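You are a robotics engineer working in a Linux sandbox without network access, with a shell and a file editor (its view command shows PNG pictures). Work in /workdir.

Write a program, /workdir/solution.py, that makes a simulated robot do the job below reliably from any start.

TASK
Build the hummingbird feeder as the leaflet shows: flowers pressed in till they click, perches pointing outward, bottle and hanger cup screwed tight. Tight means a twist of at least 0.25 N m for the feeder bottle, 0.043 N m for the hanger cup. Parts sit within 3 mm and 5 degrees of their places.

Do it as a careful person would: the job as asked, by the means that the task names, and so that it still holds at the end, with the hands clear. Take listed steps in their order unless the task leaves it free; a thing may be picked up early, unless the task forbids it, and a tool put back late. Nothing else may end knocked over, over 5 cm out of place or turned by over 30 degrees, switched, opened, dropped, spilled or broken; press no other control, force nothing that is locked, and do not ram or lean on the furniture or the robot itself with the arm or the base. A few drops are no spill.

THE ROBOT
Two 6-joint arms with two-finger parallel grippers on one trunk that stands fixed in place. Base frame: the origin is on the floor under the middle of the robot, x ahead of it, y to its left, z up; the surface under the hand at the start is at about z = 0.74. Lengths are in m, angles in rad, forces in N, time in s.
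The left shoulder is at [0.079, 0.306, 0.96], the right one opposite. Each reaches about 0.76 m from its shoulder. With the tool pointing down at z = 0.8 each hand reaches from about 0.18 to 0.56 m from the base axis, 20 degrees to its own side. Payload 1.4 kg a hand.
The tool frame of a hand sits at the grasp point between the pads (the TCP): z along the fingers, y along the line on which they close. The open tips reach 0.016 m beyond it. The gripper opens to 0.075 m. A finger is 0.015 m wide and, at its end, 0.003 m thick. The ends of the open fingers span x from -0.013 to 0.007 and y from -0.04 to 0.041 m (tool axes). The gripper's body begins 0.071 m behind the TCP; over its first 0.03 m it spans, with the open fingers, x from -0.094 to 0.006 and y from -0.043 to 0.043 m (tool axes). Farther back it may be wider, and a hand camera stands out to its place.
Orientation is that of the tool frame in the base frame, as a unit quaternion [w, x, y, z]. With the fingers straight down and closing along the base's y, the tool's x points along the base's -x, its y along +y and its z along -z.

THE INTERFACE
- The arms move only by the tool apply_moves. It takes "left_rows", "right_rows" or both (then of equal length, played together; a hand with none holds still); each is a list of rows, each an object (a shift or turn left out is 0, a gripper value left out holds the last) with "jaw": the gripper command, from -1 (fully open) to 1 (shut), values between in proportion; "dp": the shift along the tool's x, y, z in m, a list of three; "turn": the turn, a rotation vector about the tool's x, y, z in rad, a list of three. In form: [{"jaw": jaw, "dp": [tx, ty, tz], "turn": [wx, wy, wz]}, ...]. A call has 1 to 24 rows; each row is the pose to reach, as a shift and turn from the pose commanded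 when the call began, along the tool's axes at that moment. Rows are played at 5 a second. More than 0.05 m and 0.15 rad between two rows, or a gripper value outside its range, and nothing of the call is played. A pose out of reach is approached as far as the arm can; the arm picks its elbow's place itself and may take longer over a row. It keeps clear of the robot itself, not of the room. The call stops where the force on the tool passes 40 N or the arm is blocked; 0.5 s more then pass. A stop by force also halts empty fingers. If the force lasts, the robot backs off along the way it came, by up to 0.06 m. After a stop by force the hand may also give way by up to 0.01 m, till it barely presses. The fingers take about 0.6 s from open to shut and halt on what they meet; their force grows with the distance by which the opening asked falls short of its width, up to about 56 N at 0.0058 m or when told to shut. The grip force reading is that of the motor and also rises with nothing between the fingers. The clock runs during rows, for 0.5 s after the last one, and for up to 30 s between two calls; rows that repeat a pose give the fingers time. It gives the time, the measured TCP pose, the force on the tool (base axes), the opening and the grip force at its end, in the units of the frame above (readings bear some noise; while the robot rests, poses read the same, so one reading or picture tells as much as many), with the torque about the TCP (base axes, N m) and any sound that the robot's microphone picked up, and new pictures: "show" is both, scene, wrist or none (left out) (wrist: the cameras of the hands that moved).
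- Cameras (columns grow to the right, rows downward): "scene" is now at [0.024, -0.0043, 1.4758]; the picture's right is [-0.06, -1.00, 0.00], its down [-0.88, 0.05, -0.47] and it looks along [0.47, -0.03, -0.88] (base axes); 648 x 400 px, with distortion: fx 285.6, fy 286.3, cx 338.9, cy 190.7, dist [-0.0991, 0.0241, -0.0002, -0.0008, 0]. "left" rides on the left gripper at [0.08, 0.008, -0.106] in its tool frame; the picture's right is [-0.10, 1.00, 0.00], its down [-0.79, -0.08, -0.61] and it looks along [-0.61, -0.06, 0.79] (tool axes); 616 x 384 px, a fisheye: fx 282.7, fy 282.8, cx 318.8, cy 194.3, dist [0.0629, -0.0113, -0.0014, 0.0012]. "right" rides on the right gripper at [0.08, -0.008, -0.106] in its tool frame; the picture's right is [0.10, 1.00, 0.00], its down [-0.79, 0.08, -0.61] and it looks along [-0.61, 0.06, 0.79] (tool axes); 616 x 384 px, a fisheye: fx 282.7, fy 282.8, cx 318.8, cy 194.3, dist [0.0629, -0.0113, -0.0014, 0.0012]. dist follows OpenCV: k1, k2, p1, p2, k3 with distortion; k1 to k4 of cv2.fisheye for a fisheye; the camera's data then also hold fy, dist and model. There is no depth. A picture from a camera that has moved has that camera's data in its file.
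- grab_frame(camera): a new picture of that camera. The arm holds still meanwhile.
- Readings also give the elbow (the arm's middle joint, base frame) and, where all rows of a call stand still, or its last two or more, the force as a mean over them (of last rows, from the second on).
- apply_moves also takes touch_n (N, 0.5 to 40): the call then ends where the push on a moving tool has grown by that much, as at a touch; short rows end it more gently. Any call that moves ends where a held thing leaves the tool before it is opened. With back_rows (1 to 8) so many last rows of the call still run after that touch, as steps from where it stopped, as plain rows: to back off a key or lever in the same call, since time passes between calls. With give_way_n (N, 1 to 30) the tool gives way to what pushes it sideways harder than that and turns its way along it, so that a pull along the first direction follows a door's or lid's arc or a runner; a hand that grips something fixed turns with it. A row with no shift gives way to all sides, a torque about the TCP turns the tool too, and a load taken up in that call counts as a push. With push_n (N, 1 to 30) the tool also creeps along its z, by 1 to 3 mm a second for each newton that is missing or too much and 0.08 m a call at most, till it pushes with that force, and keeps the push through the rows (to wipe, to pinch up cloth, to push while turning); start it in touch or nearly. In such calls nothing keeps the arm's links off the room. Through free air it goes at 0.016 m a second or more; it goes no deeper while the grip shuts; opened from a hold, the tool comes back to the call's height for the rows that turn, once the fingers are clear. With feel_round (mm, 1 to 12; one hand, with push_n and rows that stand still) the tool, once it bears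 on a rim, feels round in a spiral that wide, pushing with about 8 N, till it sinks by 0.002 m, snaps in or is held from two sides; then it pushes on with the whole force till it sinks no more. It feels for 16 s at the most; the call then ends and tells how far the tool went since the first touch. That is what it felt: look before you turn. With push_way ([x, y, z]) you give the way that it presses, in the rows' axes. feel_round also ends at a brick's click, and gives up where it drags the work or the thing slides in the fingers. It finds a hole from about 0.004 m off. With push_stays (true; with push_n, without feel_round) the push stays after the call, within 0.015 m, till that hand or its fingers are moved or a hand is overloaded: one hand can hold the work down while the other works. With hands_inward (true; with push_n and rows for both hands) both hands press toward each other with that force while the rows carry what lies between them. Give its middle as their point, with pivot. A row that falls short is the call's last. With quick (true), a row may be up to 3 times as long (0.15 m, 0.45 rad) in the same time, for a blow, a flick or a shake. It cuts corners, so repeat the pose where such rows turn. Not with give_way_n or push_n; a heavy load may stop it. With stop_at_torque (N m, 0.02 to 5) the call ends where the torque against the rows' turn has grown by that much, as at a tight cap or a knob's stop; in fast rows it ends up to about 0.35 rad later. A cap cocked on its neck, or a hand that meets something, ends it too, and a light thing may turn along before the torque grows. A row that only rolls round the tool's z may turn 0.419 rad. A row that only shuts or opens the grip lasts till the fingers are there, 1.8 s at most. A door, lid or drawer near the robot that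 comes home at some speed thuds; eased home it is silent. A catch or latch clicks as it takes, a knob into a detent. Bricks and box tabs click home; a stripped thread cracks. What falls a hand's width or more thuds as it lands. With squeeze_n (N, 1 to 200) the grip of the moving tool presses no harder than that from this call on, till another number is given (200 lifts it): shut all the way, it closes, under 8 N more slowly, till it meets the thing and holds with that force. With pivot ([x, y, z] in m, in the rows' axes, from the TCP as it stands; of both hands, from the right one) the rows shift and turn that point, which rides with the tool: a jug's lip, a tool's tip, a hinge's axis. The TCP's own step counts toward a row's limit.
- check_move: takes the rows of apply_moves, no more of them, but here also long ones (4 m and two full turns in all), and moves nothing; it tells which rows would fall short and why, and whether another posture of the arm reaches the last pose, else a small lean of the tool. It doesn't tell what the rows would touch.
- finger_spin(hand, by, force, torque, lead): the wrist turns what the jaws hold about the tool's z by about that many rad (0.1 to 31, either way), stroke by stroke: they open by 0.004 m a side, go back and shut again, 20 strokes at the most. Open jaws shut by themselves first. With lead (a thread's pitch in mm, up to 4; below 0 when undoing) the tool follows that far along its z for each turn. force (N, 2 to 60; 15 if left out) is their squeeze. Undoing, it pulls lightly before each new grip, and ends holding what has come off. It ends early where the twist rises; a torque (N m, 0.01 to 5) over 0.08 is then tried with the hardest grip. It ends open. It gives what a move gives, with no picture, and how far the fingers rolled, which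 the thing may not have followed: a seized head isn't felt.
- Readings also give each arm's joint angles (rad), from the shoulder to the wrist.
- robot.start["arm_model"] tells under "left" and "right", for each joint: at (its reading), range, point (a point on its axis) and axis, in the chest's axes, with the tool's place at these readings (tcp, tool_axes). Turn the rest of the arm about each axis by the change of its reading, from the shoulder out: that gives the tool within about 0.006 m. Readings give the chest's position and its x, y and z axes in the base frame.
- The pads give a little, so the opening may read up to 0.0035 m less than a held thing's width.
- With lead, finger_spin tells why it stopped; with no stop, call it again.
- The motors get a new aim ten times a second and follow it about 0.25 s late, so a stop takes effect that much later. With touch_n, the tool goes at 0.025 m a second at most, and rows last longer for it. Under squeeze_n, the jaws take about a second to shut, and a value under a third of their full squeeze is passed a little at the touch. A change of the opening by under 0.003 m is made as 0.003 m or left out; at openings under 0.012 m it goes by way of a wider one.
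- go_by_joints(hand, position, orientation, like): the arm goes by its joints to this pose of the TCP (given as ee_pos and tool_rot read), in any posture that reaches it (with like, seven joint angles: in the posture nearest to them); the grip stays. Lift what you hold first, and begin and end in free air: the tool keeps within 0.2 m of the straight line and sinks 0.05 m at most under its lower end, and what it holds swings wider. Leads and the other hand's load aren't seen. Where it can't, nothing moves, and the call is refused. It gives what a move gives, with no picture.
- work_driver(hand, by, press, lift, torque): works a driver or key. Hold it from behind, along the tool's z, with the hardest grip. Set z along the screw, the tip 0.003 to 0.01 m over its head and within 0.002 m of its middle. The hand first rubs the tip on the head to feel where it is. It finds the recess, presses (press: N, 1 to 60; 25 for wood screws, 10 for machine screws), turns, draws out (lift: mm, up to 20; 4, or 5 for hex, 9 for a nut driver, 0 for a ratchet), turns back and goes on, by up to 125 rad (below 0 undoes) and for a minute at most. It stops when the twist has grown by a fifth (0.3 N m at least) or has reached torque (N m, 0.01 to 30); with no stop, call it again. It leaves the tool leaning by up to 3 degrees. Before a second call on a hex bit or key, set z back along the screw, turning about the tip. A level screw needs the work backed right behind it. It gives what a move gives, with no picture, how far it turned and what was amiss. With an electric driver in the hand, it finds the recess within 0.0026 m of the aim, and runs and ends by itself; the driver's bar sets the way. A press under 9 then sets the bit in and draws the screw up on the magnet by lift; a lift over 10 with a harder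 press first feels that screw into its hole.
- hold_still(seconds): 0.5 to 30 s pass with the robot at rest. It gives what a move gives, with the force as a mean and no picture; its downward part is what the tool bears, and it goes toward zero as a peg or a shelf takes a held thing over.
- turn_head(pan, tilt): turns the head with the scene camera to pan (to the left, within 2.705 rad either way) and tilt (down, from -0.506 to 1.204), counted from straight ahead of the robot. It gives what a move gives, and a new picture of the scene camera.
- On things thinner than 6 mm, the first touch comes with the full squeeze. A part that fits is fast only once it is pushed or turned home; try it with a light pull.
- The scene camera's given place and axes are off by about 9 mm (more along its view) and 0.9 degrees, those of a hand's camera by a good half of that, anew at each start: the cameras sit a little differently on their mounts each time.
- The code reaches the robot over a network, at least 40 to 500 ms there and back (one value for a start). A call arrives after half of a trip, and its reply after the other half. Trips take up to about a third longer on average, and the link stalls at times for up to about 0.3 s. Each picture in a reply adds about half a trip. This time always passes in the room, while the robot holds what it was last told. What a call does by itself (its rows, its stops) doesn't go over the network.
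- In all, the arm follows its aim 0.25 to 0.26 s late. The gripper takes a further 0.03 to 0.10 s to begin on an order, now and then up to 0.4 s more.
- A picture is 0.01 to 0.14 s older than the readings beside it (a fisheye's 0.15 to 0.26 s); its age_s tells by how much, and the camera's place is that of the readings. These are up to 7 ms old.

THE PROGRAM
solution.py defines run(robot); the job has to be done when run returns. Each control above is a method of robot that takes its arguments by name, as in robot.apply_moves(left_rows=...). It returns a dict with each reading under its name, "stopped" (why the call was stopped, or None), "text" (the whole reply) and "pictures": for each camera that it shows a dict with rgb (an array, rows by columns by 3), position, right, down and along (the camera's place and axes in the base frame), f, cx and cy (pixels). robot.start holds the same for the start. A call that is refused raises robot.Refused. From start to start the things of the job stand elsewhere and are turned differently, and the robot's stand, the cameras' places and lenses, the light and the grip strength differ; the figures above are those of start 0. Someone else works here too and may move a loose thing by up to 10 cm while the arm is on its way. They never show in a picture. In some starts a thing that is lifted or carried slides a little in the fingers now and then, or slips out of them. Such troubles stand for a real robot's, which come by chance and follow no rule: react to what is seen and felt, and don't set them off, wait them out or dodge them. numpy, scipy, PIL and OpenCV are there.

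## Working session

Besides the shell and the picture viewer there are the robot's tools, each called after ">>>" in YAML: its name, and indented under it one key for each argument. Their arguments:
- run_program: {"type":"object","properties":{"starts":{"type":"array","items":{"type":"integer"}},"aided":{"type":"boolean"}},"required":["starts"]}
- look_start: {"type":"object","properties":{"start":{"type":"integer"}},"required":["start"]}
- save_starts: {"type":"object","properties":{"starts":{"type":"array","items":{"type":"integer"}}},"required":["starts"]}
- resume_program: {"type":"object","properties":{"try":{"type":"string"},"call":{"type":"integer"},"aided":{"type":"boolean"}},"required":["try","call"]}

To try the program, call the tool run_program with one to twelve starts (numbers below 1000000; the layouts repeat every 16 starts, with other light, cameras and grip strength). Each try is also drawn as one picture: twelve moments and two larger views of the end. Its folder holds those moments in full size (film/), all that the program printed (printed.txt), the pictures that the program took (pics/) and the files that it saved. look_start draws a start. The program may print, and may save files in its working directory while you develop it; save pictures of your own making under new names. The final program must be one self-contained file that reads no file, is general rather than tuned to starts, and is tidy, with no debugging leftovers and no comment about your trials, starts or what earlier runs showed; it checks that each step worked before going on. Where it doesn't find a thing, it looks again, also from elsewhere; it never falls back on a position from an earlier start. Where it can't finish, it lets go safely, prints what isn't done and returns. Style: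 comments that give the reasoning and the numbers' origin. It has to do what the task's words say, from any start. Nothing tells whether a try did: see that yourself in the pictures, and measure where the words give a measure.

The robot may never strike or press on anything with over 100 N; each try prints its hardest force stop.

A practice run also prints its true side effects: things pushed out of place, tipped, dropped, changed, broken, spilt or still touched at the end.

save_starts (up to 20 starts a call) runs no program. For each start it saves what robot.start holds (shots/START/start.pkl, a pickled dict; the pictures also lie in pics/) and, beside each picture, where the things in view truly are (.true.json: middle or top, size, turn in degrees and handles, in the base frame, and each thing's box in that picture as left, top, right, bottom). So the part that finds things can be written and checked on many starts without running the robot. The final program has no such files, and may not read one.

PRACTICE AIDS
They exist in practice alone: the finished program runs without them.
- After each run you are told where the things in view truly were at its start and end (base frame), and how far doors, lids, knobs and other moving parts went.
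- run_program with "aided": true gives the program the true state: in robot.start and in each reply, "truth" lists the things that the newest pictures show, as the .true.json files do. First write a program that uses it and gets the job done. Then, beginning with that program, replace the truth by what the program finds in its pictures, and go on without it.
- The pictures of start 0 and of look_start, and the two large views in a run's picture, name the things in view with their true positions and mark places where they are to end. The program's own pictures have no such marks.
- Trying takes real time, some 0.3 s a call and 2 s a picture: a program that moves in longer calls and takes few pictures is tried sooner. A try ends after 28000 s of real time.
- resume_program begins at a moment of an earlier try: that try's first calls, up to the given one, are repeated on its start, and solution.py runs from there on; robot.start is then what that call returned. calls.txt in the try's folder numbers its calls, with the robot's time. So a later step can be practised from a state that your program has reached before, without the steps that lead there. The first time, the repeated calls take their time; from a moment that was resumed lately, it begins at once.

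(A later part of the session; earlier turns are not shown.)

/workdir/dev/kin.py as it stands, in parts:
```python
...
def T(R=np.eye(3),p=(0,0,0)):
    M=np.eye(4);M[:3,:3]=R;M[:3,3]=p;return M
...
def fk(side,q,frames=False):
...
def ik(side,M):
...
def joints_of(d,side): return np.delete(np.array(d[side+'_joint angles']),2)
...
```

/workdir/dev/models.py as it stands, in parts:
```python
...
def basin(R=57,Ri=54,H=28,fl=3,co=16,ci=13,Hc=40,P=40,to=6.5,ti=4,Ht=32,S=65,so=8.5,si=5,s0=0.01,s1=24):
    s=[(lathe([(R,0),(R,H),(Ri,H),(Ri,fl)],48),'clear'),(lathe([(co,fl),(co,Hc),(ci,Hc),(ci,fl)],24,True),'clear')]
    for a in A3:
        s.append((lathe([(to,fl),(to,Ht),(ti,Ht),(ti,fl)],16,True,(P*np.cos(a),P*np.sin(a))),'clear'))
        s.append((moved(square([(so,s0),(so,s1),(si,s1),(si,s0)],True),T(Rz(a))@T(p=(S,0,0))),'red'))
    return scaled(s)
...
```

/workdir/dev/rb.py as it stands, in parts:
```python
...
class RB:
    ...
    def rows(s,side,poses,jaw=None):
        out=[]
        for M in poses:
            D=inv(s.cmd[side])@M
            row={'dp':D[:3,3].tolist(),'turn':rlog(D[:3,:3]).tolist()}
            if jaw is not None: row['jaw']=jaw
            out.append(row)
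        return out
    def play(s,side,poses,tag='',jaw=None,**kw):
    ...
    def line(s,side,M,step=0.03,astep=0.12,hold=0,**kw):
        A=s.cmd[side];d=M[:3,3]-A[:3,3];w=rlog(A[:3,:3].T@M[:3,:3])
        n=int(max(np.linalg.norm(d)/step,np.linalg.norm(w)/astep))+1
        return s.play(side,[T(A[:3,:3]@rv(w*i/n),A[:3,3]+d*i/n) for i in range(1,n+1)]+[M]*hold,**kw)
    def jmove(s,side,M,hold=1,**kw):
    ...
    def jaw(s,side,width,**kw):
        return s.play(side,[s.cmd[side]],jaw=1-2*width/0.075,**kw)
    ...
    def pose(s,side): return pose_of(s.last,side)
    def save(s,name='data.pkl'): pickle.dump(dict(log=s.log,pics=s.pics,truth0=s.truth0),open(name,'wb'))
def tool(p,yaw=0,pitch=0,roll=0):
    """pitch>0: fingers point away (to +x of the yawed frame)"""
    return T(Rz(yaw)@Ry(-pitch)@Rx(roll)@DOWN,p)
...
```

View /workdir/tmp/a.png

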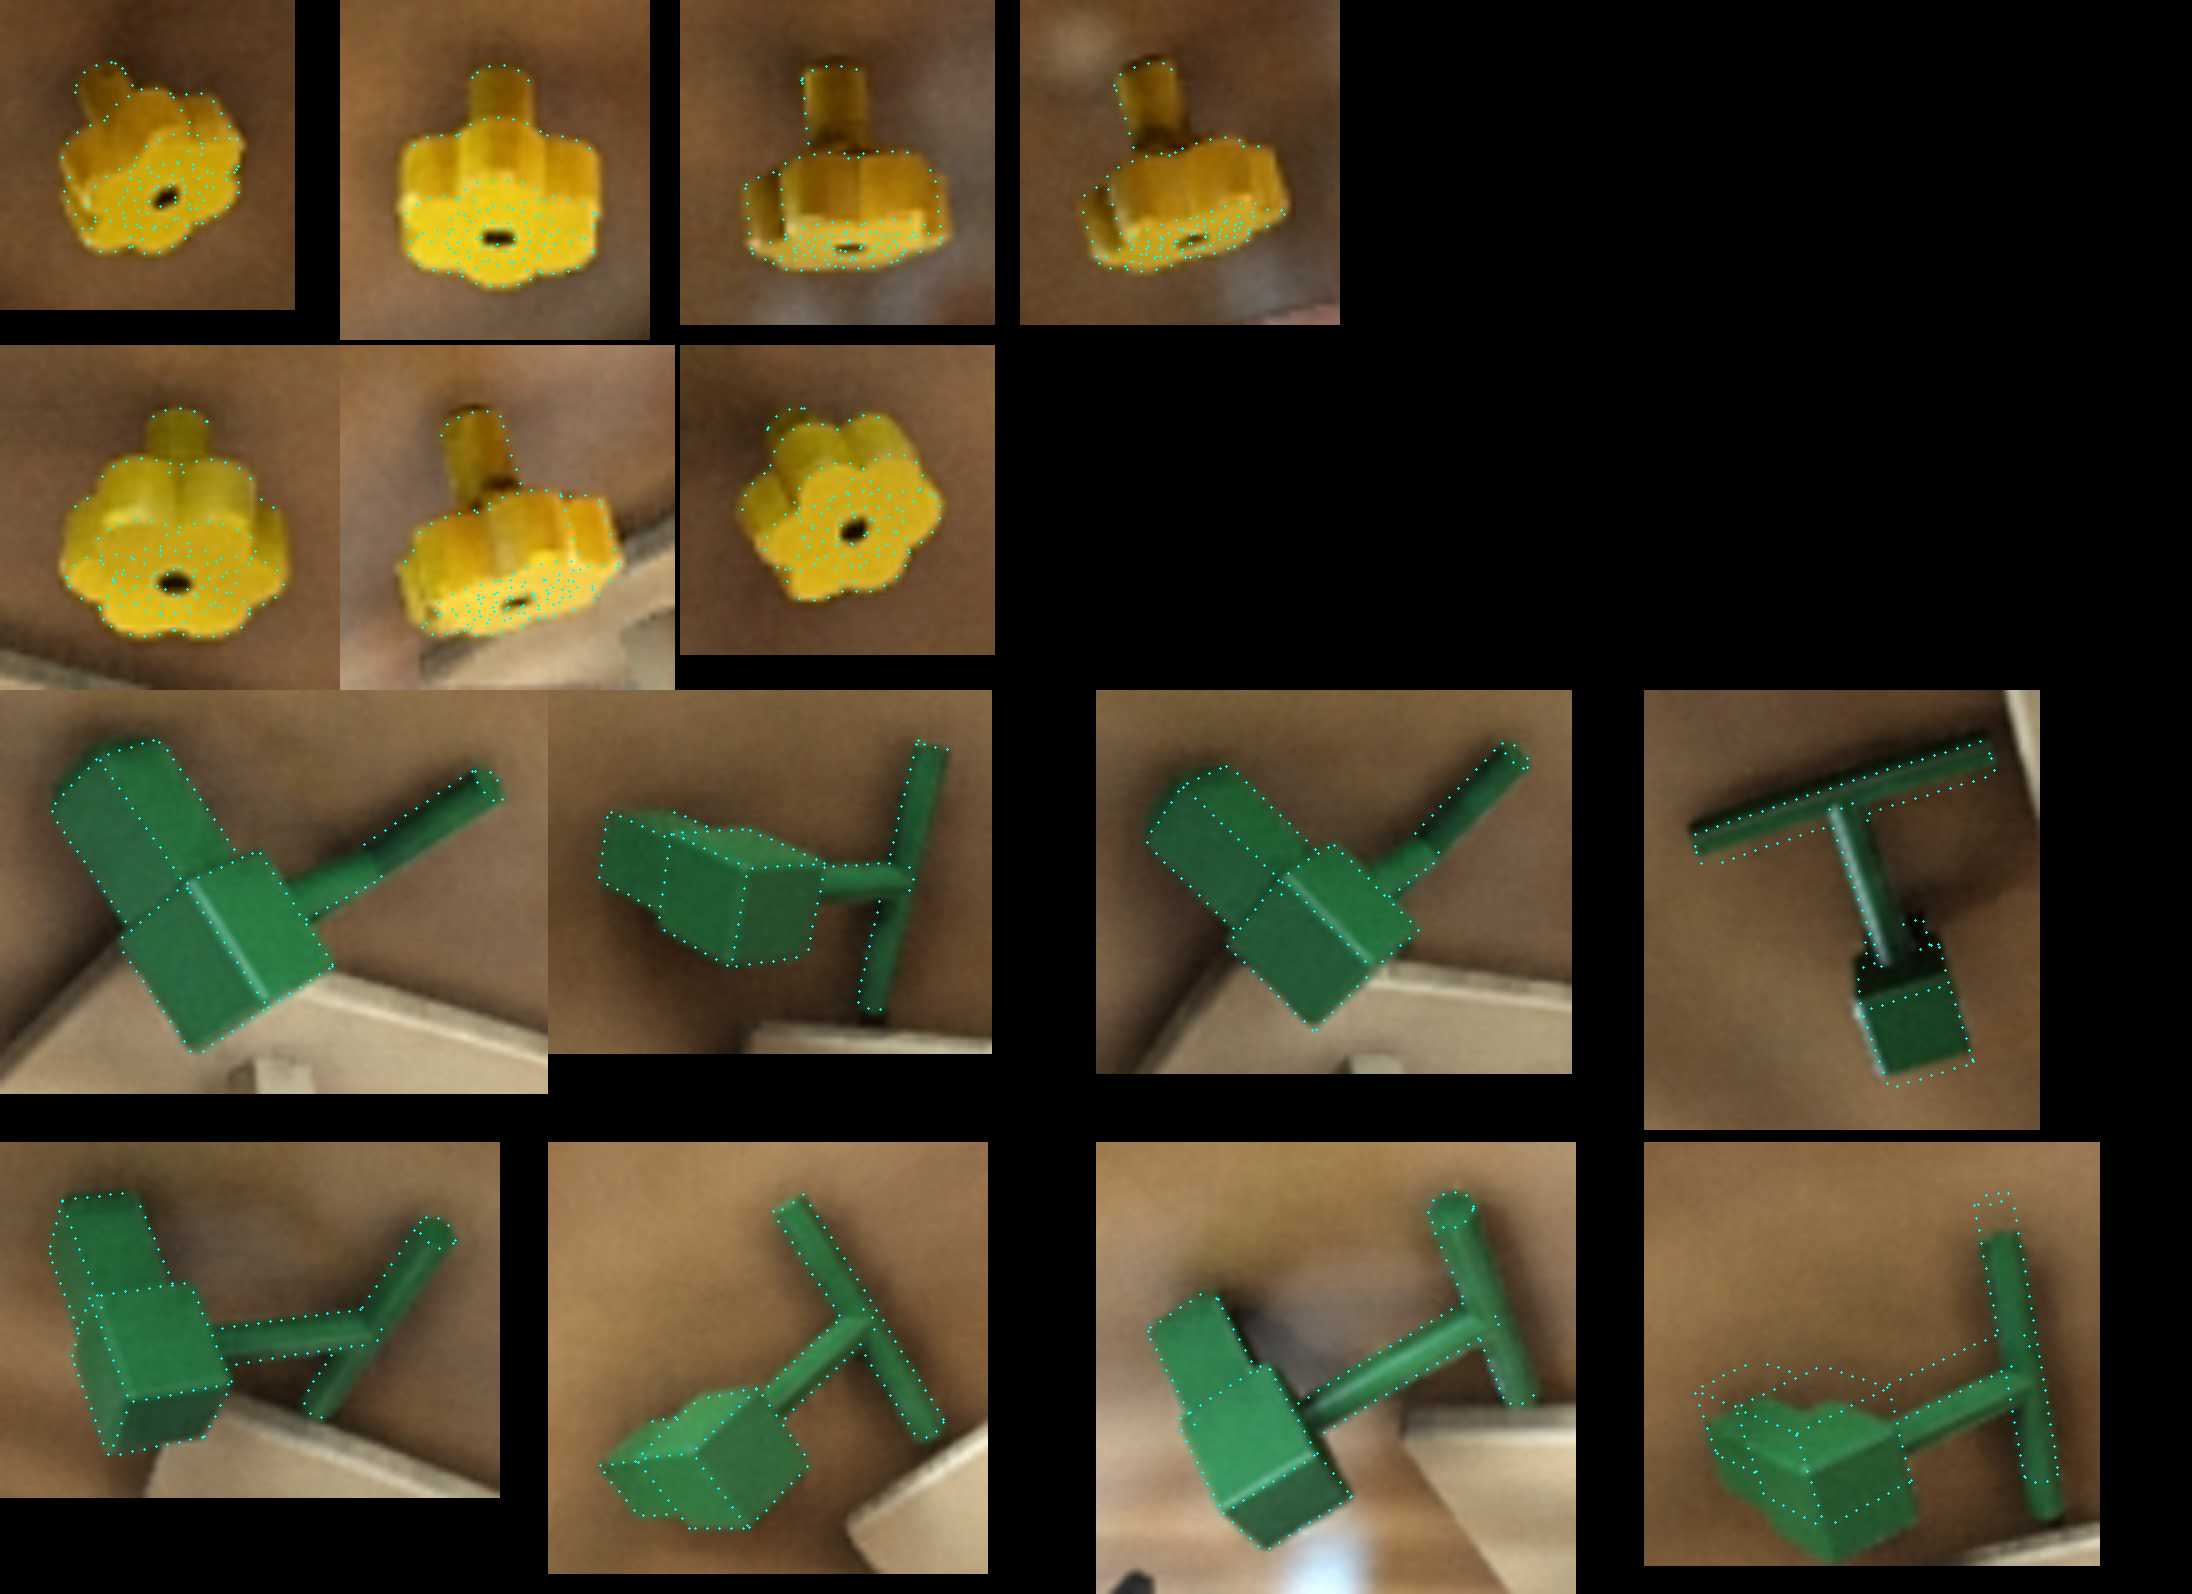

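```bash
cd /workdir
cat > solution.py <<'EOF'
import sys; sys.path.insert(0,'/workdir/dev')
from rb import *
def run(robot):
  b=RB(robot)
  try:
    side='left'
    b.jmove('right',tool([0.27,-0.45,0.96]))
    M=tool([0.36,0.22,0.80]);b.jmove(side,M,hold=2);q0=ik(side,M)
    def show(tag):
        q=(joints_of(b.last,side)+ik(side,b.pose(side)))/2
        print(tag,'cmd',np.round((ik(side,b.cmd[side])-q0)*1e3,1),'q',np.round((q-q0)*1e3,1),'p',np.round((b.pose(side)[:3,3]-M[:3,3])*1e3,1),b.last[side+'_force'],b.last[side+'_moment'])
    f=np.array([4,13,13,7,6,7])*1e-3
    for k in (2,2.2,2.4,2.6,1.6,1,0.6,0.4,0.2,0,-0.2,-0.4,-0.6,0.5,1,1.2,1.4,1.6,1.8,1.8):
        b.play(side,[fk(side,q0+k*f)]);show(f'k{k}')
    b.jaw(side,0)
    M=tool([0.36,0.22,0.765]);b.line(side,M);q0=ik(side,M);show('low')
    for dz in (10,15,20,25,30,40,50,60,70):
        r=b.line(side,T(p=[0,0,-dz*1e-3])@M,step=0.004,hold=2);show(f'dz{dz}')
        if r['stopped']: break
    b.line(side,T(p=[0,0,0.02])@M);b.line(side,M);show('low')
    r=b.line(side,T(p=[0,0,-0.04])@M,step=0.004,touch_n=4);show('touch');print(r['text'])
    r=b.play(side,[b.cmd[side]]*3);show('still')
    r=b.play(side,[b.cmd[side]]*12,push_n=15);show('push');print(r['text'])
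    r=b.play(side,[b.cmd[side]]*3);show('still')
    b.line(side,T(p=[0,0,0.1])@b.cmd[side]);show('up')
    b.jaw(side,0.02);b.jaw('right',0.02)
    b.jmove('left',tool([0.35,0.08,0.87],-1.57,0.9));b.jmove('right',tool([0.35,-0.02,0.87],1.57,0.9))
    for gap in (0.05,0.04,0.035,0.03,0.025,0.02,0.01):
        print(gap,robot.check_move(left_rows=b.rows('left',[tool([0.35,-0.02+gap,0.87],-1.57,0.9)]))['text'])
  finally: b.save()
EOF
```

```text
(no output)
```

>>> run_program:
  starts: [5]

```text
start 5: the program ran to its end; ended at 60 s after 51 calls; force stops 0; side effects: none; picture: runs/008_start5/film.png
truly, at the start (base frame, m): feeder basin middle [0.417, -0.17, 0.76], turned -90.0 degrees; feeder cover middle [0.274, 0.066, 0.749], turned 124.0 degrees; feeder perch middle [0.44, -0.293, 0.75], turned -40.0 degrees; feeder perch middle [0.389, -0.544, 0.747], turned 87.0 degrees; feeder perch middle [0.485, -0.41, 0.751], turned 160.0 degrees; feeder flower middle [0.274, -0.065, 0.752], turned -139.0 degrees; feeder flower middle [0.498, 0.204, 0.752], turned -34.0 degrees; feeder flower middle [0.386, 0.08, 0.752], turned 31.0 degrees; feeder bottle middle [0.29, -0.201, 0.768], turned 42.0 degrees; hanger cup middle [0.261, -0.406, 0.763], turned -107.0 degrees; bottle rack middle [0.33, -0.36, 0.755], turned -90.0 degrees; perch board middle [0.455, -0.43, 0.755], turned -90.0 degrees; flower board middle [0.465, 0.119, 0.752], turned -85.0 degrees; water filter leaflet middle [0.631, -0.39, 0.873], turned 90.0 degrees; feeder leaflet middle [0.629, 0.05, 0.873], turned -90.0 degrees
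truly, at the end (base frame, m): feeder basin middle [0.417, -0.17, 0.76], turned -90.0 degrees; feeder cover middle [0.274, 0.066, 0.749], turned 124.0 degrees; feeder perch middle [0.44, -0.293, 0.75], turned -40.0 degrees; feeder perch middle [0.389, -0.544, 0.747], turned 87.0 degrees; feeder perch middle [0.485, -0.41, 0.751], turned 160.0 degrees; feeder flower middle [0.274, -0.065, 0.752], turned -139.0 degrees; feeder flower middle [0.498, 0.204, 0.752], turned -34.0 degrees; feeder flower middle [0.386, 0.08, 0.752], turned 31.0 degrees; feeder bottle middle [0.29, -0.201, 0.768], turned 42.0 degrees; hanger cup middle [0.261, -0.406, 0.763], turned -107.0 degrees; flower board middle [0.465, 0.119, 0.752], turned -85.0 degrees; feeder leaflet middle [0.629, 0.05, 0.873], turned -90.0 degrees; bottle rack middle [0.33, -0.36, 0.755], turned -90.0 degrees; perch board middle [0.455, -0.43, 0.755], turned -90.0 degrees
02, -0.03, 0.01]
left_width: 0.0
left_finger_force: 38.1
left_joint angles: [0.229, 0.628, 0.0, 1.965, 0.536, 1.578, 0.229]
left_elbow: [0.2308, 0.2599, 1.1739]
right_ee_pos: [0.2702, -0.4502, 0.9592]
right_tool_rot: [-0.003, 0.001, 1.0, -0.001]
right_force: [-0.2, -0.4, -0.4]
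right_moment: [0.01, -0.02, -0.01]
right_width: 0.0749
right_finger_force: 0.1
right_joint angles: [-0.531, 0.098, 0.0, 1.808, 1.241, 1.576, -0.529]
right_elbow: [0.0993, -0.3229, 1.2232]
left joints allow a turn about the tool's z of: [2.443, -1.92]
chest position: [0.0, -0.0001, 0.9601]
chest axes: [[1.0, 0.0, 0.0], [0.0, 1.0, 0.0], [0.0, 0.0, 1.0]]
head pan, tilt: [-0.215, 1.127]
stopped in row 6 (left hand): the force on the tool changed by as much as was asked; the commanded pose now lies on the row's line, as far along as the tool got
still cmd [  0.7  28.6   0.3 -39.6   6.6   0.6] q [  0.6  28.2   0.6 -40.4   5.9   0.5] p [  3.9   0.  -10.1] [0.2, -0.8, 0.5] [-0.01, -0.04, 0.03]
push cmd [  0.7  28.6   0.3 -39.6   6.6   0.6] q [  0.6  34.6  -0.5 -45.2   6.9   0.6] p [  4.1  -0.1 -12. ] [-2.2, 1.2, 14.9] [0.04, -0.05, 0.02]
time_s: 46.4
left_ee_pos: [0.3641, 0.2199, 0.753]
left_tool_rot: [0.006, 0.0, 1.0, 0.002]
left_force: [-2.2, 1.2, 14.9]
left_mean force: [-1.54, 0.61, 11.87]
left_moment: [0.04, -0.05, 0.02]
left_width: 0.0
left_finger_force: 38.5
left_joint angles: [0.229, 0.635, 0.0, 1.963, 0.532, 1.578, 0.229]
left_elbow: [0.2321, 0.26, 1.1731]
right_ee_pos: [0.2703, -0.4502, 0.9592]
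right_tool_rot: [-0.003, 0.001, 1.0, -0.001]
right_force: [0.5, 0.2, 0.1]
right_mean force: [-0.06, 0.13, 0.1]
right_moment: [0.0, 0.0, -0.02]
right_width: 0.0749
right_finger_force: 0.0
right_joint angles: [-0.531, 0.098, 0.0, 1.808, 1.241, 1.576, -0.529]
right_elbow: [0.0993, -0.3229, 1.2232]
left joints allow a turn about the tool's z of: [2.443, -1.92]
chest position: [-0.0002, -0.0002, 0.9601]
chest axes: [[1.0, 0.0, 0.0002], [0.0, 1.0, 0.0001], [-0.0002, -0.0001, 1.0]]
head pan, tilt: [-0.215, 1.127]
still cmd [  0.7  28.6   0.3 -39.6   6.6   0.6] q [  0.6  34.6  -0.5 -45.2   6.9   0.6] p [  4.1  -0.1 -12. ] [-2.1, 0.1, 14.9] [-0.02, -0.08, 0.02]
up cmd [   0.7 -189.2 -129.   307.5    6.6    0.6] q [  -1.6 -132.1  -77.3  214.8    5.1   -0.6] p [ 1.   1.2 60. ] [-0.1, 0.7, -0.8] [-0.01, -0.03, 0.02]
0.05 every row is in reach
0.04 every row is in reach
0.035 every row is in reach
0.03 every row is in reach
0.025 every row is in reach
0.02 every row is in reach
0.01 every row is in reach
```

```bash
cd /workdir; grep -v -E "elbow|chest|head pan|^right_" runs/008_start5/printed.txt | cut -c1-220
```

```text
k2 cmd [ 8. 26. 26. 14. 12. 14.] q [ 7.2 16.2 17.2 12.7 11.9  7.8] p [-12.1   2.4  -6.7] [0.1, 0.3, -0.4] [0.01, -0.01, -0.01]
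k2.2 cmd [ 8.8 28.6 28.6 15.4 13.2 15.4] q [ 7.1 19.7 24.8 13.3 11.4 10.8] p [-15.9   3.   -8.9] [0.0, -0.4, -0.5] [0.01, -0.01, -0.03]
k2.4 cmd [ 9.6 31.2 31.2 16.8 14.4 16.8] q [ 5.8 19.7 27.7 12.5 12.2 10.5] p [-16.8   3.7  -9.4] [-0.1, -0.8, -0.3] [0.02, -0.02, 0.02]
k2.6 cmd [10.4 33.8 33.8 18.2 15.6 18.2] q [ 5.8 27.9 29.7 18.  14.4 12.5] p [-20.    4.8 -11.3] [-1.7, -0.2, 0.5] [0.02, 0.02, 0.0]
k1.6 cmd [ 6.4 20.8 20.8 11.2  9.6 11.2] q [ 8.4 25.4 28.4 14.6 14.4 11.7] p [-18.4   3.8 -10.7] [0.4, 1.4, -0.3] [0.01, 0.01, -0.02]
k1 cmd [ 4. 13. 13.  7.  6.  7.] q [ 3.9 25.9 21.2  9.7 10.7 10.5] p [-14.4   3.5 -10.2] [0.0, -0.3, -1.0] [-0.01, 0.0, -0.01]
k0.6 cmd [2.4 7.8 7.8 4.2 3.6 4.2] q [ 3.7 23.  17.1  7.4  9.2 10.3] p [-11.8   2.7  -8.7] [-0.6, -0.4, -1.1] [0.0, 0.01, -0.04]
k0.4 cmd [1.6 5.2 5.2 2.8 2.4 2.8] q [ 3.8 17.  12.4  4.7  7.7  7.8] p [-8.7  1.8 -6.5] [-0.2, -0.6, -1.1] [-0.01, 0.01, -0.01]
k0.2 cmd [0.8 2.6 2.6 1.4 1.2 1.4] q [ 1.9 16.7  9.3  4.9  7.2  6. ] p [-7.3  1.9 -6.1] [1.0, -0.3, -0.1] [0.01, 0.0, -0.01]
k0 cmd [ 0.  0.  0. -0.  0.  0.] q [ 1.7 14.2  5.5  1.7  3.2  5.7] p [-4.7  0.8 -4.9] [0.9, 0.0, -0.7] [0.02, 0.0, 0.01]
k-0.2 cmd [-0.8 -2.6 -2.6 -1.4 -1.2 -1.4] q [ 1.8 12.5  1.6  2.   2.7  5.8] p [-3.3  0.2 -3.9] [1.6, -0.7, -0.7] [0.04, 0.04, 0.01]
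k-0.4 cmd [-1.6 -5.2 -5.2 -2.8 -2.4 -2.8] q [-0.  12.1  1.1  1.8  0.5  1.5] p [-2.5  0.8 -3.5] [0.1, 0.5, -0.4] [0.0, -0.01, 0.04]
k-0.6 cmd [-2.4 -7.8 -7.8 -4.2 -3.6 -4.2] q [ 0.6  5.3 -2.3 -0.4  2.8  2.1] p [ 0.3  0.2 -1.1] [-1.2, -0.6, -0.5] [0.0, -0.02, -0.02]
k0.5 cmd [2.  6.5 6.5 3.5 3.  3.5] q [ 1.5  5.1  1.5 -0.   2.4  1.5] p [-1.4  0.2 -1.7] [0.8, -0.4, -0.1] [-0.01, 0.01, -0.01]
k1 cmd [ 4. 13. 13.  7.  6.  7.] q [ 1.4  5.2 10.7  3.7  6.4  1.5] p [-5.7  1.8 -3.1] [0.0, -1.0, 0.0] [-0.01, 0.0, -0.01]
k1.2 cmd [ 4.8 15.6 15.6  8.4  7.2  8.4] q [ 2.   6.4 13.6  5.   5.   2. ] p [-7.1  1.6 -3.6] [0.6, 0.9, -0.1] [0.01, 0.01, 0.0]
k1.4 cmd [ 5.6 18.2 18.2  9.8  8.4  9.8] q [ 1.9  7.4 18.7  5.5  9.2  3.9] p [-9.1  2.8 -4.8] [-0.1, 0.2, 0.8] [0.01, 0.03, 0.02]
k1.6 cmd [ 6.4 20.8 20.8 11.2  9.6 11.2] q [ 3.4  7.3 20.   3.4  9.2  4.5] p [-9.6  2.5 -5.2] [-0.4, -0.4, 0.7] [-0.03, -0.03, -0.01]
k1.8 cmd [ 7.2 23.4 23.4 12.6 10.8 12.6] q [ 5.4 11.9 20.   7.4  9.2  5.5] p [-11.2   2.3  -6. ] [-0.8, 0.2, -0.1] [0.01, 0.0, -0.02]
k1.8 cmd [ 7.2 23.4 23.4 12.6 10.8 12.6] q [ 5.5 11.8 20.5  8.   9.2  5.6] p [-11.4   2.3  -6.1] [0.2, 0.7, 0.0] [-0.01, 0.0, 0.0]
low cmd [ 0.  0.  0.  0.  0. -0.] q [  3.4 -12.4  -2.4   5.4   7.9   4.4] p [ 2.4 -0.4  4.2] [0.1, -0.6, 1.4] [0.0, 0.02, 0.03]
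dz10 cmd [  0.   26.7   6.1 -32.8   0.    0. ] q [  2.2  13.7  -0.2 -26.    8.1   4.2] p [ 3.5 -0.4 -5.3] [-0.4, -0.4, 1.0] [0.03, 0.01, 0.0]
dz15 cmd [  0.   40.4   8.6 -49.    0.    0. ] q [  2.4  27.5   4.4 -42.8   7.9   3.3] p [  3.   -0.4 -10.6] [0.2, -0.4, 1.4] [0.0, -0.02, -0.01]
dz20 cmd [  0.   54.3  10.7 -65.    0.    0. ] q [  2.1  28.    5.3 -45.7   8.1   4.1] p [  3.2  -0.3 -11. ] [-0.7, -0.9, 5.2] [0.02, -0.02, -0.01]
dz25 cmd [  0.   68.4  12.5 -80.9   0.    0. ] q [  2.5  29.7   5.  -46.1   8.1   3.5] p [  3.3  -0.5 -11.4] [-0.6, 0.4, 9.1] [0.04, -0.02, 0.07]
dz30 cmd [  0.   82.7  13.8 -96.5   0.    0. ] q [  2.3  32.    4.  -45.9   7.9   3.2] p [  3.3  -0.4 -11.8] [-1.7, 0.0, 11.4] [-0.02, -0.08, 0.0]
dz40 cmd [   0.   111.9   15.4 -127.3    0.     0. ] q [  1.9  37.1  -2.4 -40.3   7.2   1.9] p [  3.1  -0.3 -12.3] [-2.5, -0.2, 17.6] [0.0, -0.1, 0.01]
dz50 cmd [   0.   141.9   15.4 -157.4    0.     0. ] q [  1.7  45.7 -12.6 -31.5   7.5   1.7] p [  3.6  -0.2 -13.1] [-2.4, 1.2, 24.1] [0.0, -0.15, 0.02]
dz60 cmd [   0.   172.6   14.  -186.6    0.     0. ] q [  1.4  52.8 -19.  -25.3   6.8   1.5] p [  3.4  -0.2 -13.9] [-2.7, 1.5, 31.0] [0.0, -0.21, 0.03]
dz70 cmd [   0.   203.9   11.  -214.9    0.     0. ] q [  0.7  67.6 -26.6 -18.6   7.2   0.7] p [  1.8   0.5 -17.2] [-2.8, 1.3, 35.1] [0.0, -0.22, 0.03]
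low cmd [0. 0. 0. 0. 0. 0.] q [  3.4 -12.7 -10.7   5.1   5.9   0.9] p [ 5.6 -1.3  5.5] [0.1, -0.6, -0.2] [0.02, 0.0, -0.02]
STOP  stopped in row 6 (left hand): the force on the tool changed by as much as was asked; the commanded pose now lies on the row's line, as far along as the tool got
touch cmd [  0.7  28.6   0.3 -39.6   6.6   0.6] q [  0.6  28.1   0.8 -40.5   6.9   0.6] p [  3.8   0.  -10.1] [0.8, -0.8, 2.1] [0.02, -0.03, 0.01]
time_s: 42.1
left_ee_pos: [0.3638, 0.22, 0.7549]
left_tool_rot: [0.006, 0.0, 1.0, 0.002]
left_force: [0.8, -0.8, 2.1]
left_moment: [0.02, -0.03, 0.01]
left_width: 0.0
left_finger_force: 38.1
left_joint angles: [0.229, 0.628, 0.0, 1.965, 0.536, 1.578, 0.229]
left joints allow a turn about the tool's z of: [2.443, -1.92]
stopped in row 6 (left hand): the force on the tool changed by as much as was asked; the commanded pose now lies on the row's line, as far along as the tool got
still cmd [  0.7  28.6   0.3 -39.6   6.6   0.6] q [  0.6  28.2   0.6 -40.4   5.9   0.5] p [  3.9   0.  -10.1] [0.2, -0.8, 0.5] [-0.01, -0.04, 0.03]
push cmd [  0.7  28.6   0.3 -39.6   6.6   0.6] q [  0.6  34.6  -0.5 -45.2   6.9   0.6] p [  4.1  -0.1 -12. ] [-2.2, 1.2, 14.9] [0.04, -0.05, 0.02]
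time_s: 46.4
left_ee_pos: [0.3641, 0.2199, 0.753]
left_tool_rot: [0.006, 0.0, 1.0, 0.002]
left_force: [-2.2, 1.2, 14.9]
left_mean force: [-1.54, 0.61, 11.87]
left_moment: [0.04, -0.05, 0.02]
left_width: 0.0
left_finger_force: 38.5
left_joint angles: [0.229, 0.635, 0.0, 1.963, 0.532, 1.578, 0.229]
left joints allow a turn about the tool's z of: [2.443, -1.92]
still cmd [  0.7  28.6   0.3 -39.6   6.6   0.6] q [  0.6  34.6  -0.5 -45.2   6.9   0.6] p [  4.1  -0.1 -12. ] [-2.1, 0.1, 14.9] [-0.02, -0.08, 0.02]
up cmd [   0.7 -189.2 -129.   307.5    6.6    0.6] q [  -1.6 -132.1  -77.3  214.8    5.1   -0.6] p [ 1.   1.2 60. ] [-0.1, 0.7, -0.8] [-0.01, -0.03, 0.02]
0.05 every row is in reach
0.04 every row is in reach
0.035 every row is in reach
0.03 every row is in reach
0.025 every row is in reach
0.02 every row is in reach
0.01 every row is in reach
```

```bash
cd /workdir; ls; ls dev; cat dev/kin.py; cat dev/rb.py
```

```text
dev
pics
runs
shots
solution.py
start0
tmp
__pycache__
cal1.py
cal2.py
cal3.py
dimfit.py
dims.py
geo.py
kin.py
kin0.py
load.py
models.py
rb.py
sheet.py
import numpy as np
from scipy.spatial.transform import Rotation as Rot
CHEST=np.array([0,0,0.96])
def rv(v): return Rot.from_rotvec(v).as_matrix()
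def rlog(R): return Rot.from_matrix(R).as_rotvec()
def T(R=np.eye(3),p=(0,0,0)):
    M=np.eye(4);M[:3,:3]=R;M[:3,3]=p;return M
def inv(M): return T(M[:3,:3].T,-M[:3,:3].T@M[:3,3])
def Rx(a): return rv([a,0,0])
def Ry(a): return rv([0,a,0])
def Rz(a): return rv([0,0,a])
DOWN=np.array([[-1.,0,0],[0,1,0],[0,0,-1]])
SG={'left':-1,'right':1}
LO=np.array([-2.583,-1.536,0.035,-1.536,0.035,-2.059]);HI=np.array([3.019,2.059,3.054,1.536,3.107,2.059])
UP=0.264;FX,FZ=0.245,0.06;FORE=np.hypot(FX,FZ);FA=np.arctan2(FZ,FX);WR=0.074;TZ=0.1663;TX=0.044
R0=np.array([[0.,0,1],[0,1,0],[-1,0,0]])
def fk(side,q,frames=False):
    s=SG[side]
    M=T(Rz(s*q[0]),[0.06,-0.3*s,0.96])
    A=M@T(Ry(q[1]),[0.02,0,0])
    B=A@T(Ry(q[2]-np.pi/2),[0,0,UP])
    C=B@T(Ry(q[3]),[FX,0,FZ])
    D=C@T(Rz(-s*(q[4]-np.pi/2)),[WR,0,0])
    E=D@T(Rx(s*q[5]))@T(R0,[TZ,0,-TX])
    return (M,A,B,C,D,E) if frames else E
def wrap(a): return (a+np.pi)%(2*np.pi)-np.pi
def ik(side,M):
    s=SG[side];R=M[:3,:3]
    W=M[:3,3]-TZ*R[:,2]-TX*R[:,0]-[0.06,-0.3*s,0.96]
    a=np.arctan2(W[1],W[0]);Rl=Rz(-a)@R;z=Rl[:,2]
    yaw=np.arcsin(np.clip(z[1],-1,1));pit=np.arctan2(-z[2],z[0])
    r=np.hypot(W[0],W[1])-0.02-WR*np.cos(pit);h=W[2]+WR*np.sin(pit)
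    d=np.hypot(r,h)
    if d>UP+FORE-1e-4 or d<0.03: return None
    q1=np.arctan2(r,h)-np.arccos((UP**2+d*d-FORE**2)/(2*UP*d))
    q2=np.pi-np.arccos((UP**2+FORE**2-d*d)/(2*UP*FORE))+FA
    q3=wrap(pit-q1-q2+np.pi/2)
    X=(Ry(pit)@Rz(yaw)).T@Rl@R0.T
    return np.array([s*a,q1,q2,q3,np.pi/2-s*yaw,s*np.arctan2(X[2,1],X[1,1])])
def margin(q): return -9 if q is None else min((q-LO).min(),(HI-q).min())
def pose_of(d,side):
    w,x,y,z=d[side+'_tool_rot'];return T(Rot.from_quat([x,y,z,w]).as_matrix(),d[side+'_ee_pos'])
def joints_of(d,side): return np.delete(np.array(d[side+'_joint angles']),2)
if __name__=='__main__':
    import pickle
    np.set_printoptions(precision=4,suppress=True,linewidth=160)
    for s in (0,8,3,5):
        d=pickle.load(open(f'shots/{s}/start.pkl','rb'))
        for side in SG:
            q=joints_of(d,side);M=pose_of(d,side);E=inv(M)@fk(side,q)
            print(E[:3,3],rlog(E[:3,:3]),ik(side,M)-q)
import numpy as np, pickle, time
from kin import *
np.set_printoptions(precision=4,suppress=True,linewidth=170)
CAM_T={'left':np.array([0.08,0.008,-0.106]),'right':np.array([0.08,-0.008,-0.106])}
class RB:
    def __init__(s,robot):
        s.r=robot;s.last=dict(robot.start);s.log=[];s.pics=[]
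        s.cmd={k:pose_of(robot.start,k) for k in SG}
        s.truth0=robot.start.get('truth')
    def take(s,r,tag=''):
        s.last.update(r)
        s.log.append(dict(tag=tag,cmd={k:v.copy() for k,v in s.cmd.items()},r={k:v for k,v in r.items() if k!='pictures'}))
        if r.get('stopped'): print('STOP',tag,r['stopped'])
        for c,p in (r.get('pictures') or {}).items():
            s.pics.append(dict(cam=c,pic=p,tag=tag,read={k:v for k,v in s.last.items() if k not in('pictures','arm_model')},cmd={k:v.copy() for k,v in s.cmd.items()}))
        return r
    def rows(s,side,poses,jaw=None):
        out=[]
        for M in poses:
            D=inv(s.cmd[side])@M
            row={'dp':D[:3,3].tolist(),'turn':rlog(D[:3,:3]).tolist()}
            if jaw is not None: row['jaw']=jaw
            out.append(row)
        return out
    def play(s,side,poses,tag='',jaw=None,**kw):
        for i in range(0,len(poses),24):
            ch=poses[i:i+24]
            r=s.r.apply_moves(**{side+'_rows':s.rows(side,ch,jaw)},**kw)
            s.cmd[side]=ch[-1].copy()
            s.take(r,tag)
            if r['stopped']:
                s.cmd[side]=pose_of(r,side);break
        return r
    def line(s,side,M,step=0.03,astep=0.12,hold=0,**kw):
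        A=s.cmd[side];d=M[:3,3]-A[:3,3];w=rlog(A[:3,:3].T@M[:3,:3])
        n=int(max(np.linalg.norm(d)/step,np.linalg.norm(w)/astep))+1
        return s.play(side,[T(A[:3,:3]@rv(w*i/n),A[:3,3]+d*i/n) for i in range(1,n+1)]+[M]*hold,**kw)
    def jmove(s,side,M,hold=1,**kw):
        q0=ik(side,s.cmd[side]);q1=ik(side,M)
        assert margin(q1)>0,(q1,)
        n=2
        while True:
            P=[fk(side,q0+(q1-q0)*i/n) for i in range(n+1)]
            if all(np.linalg.norm(a[:3,3]-b[:3,3])<0.035 and np.linalg.norm(rlog(a[:3,:3].T@b[:3,:3]))<0.13 for a,b in zip(P,P[1:])): break
            n+=1
        return s.play(side,P[1:]+[M]*hold,**kw)
    def jaw(s,side,width,**kw):
        return s.play(side,[s.cmd[side]],jaw=1-2*width/0.075,**kw)
    def snap(s,cam,tag=''):
        return s.take(s.r.grab_frame(camera=cam),tag)['pictures'][cam]
    def pose(s,side): return pose_of(s.last,side)
    def save(s,name='data.pkl'): pickle.dump(dict(log=s.log,pics=s.pics,truth0=s.truth0),open(name,'wb'))
def tool(p,yaw=0,pitch=0,roll=0):
    """pitch>0: fingers point away (to +x of the yawed frame)"""
    return T(Rz(yaw)@Ry(-pitch)@Rx(roll)@DOWN,p)
def view_pose(side,target,dist,yaw,pitch,roll=0,up=0.3):
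    """tool pose that has target 'up' rad above the camera axis at dist"""
    R=tool([0,0,0],yaw,pitch,roll)[:3,:3]
    a=np.arctan2(0.61,0.79)-up
    pt=CAM_T[side]+dist*np.array([-np.sin(a),0,np.cos(a)])
    return T(R,np.array(target)-R@pt)
```

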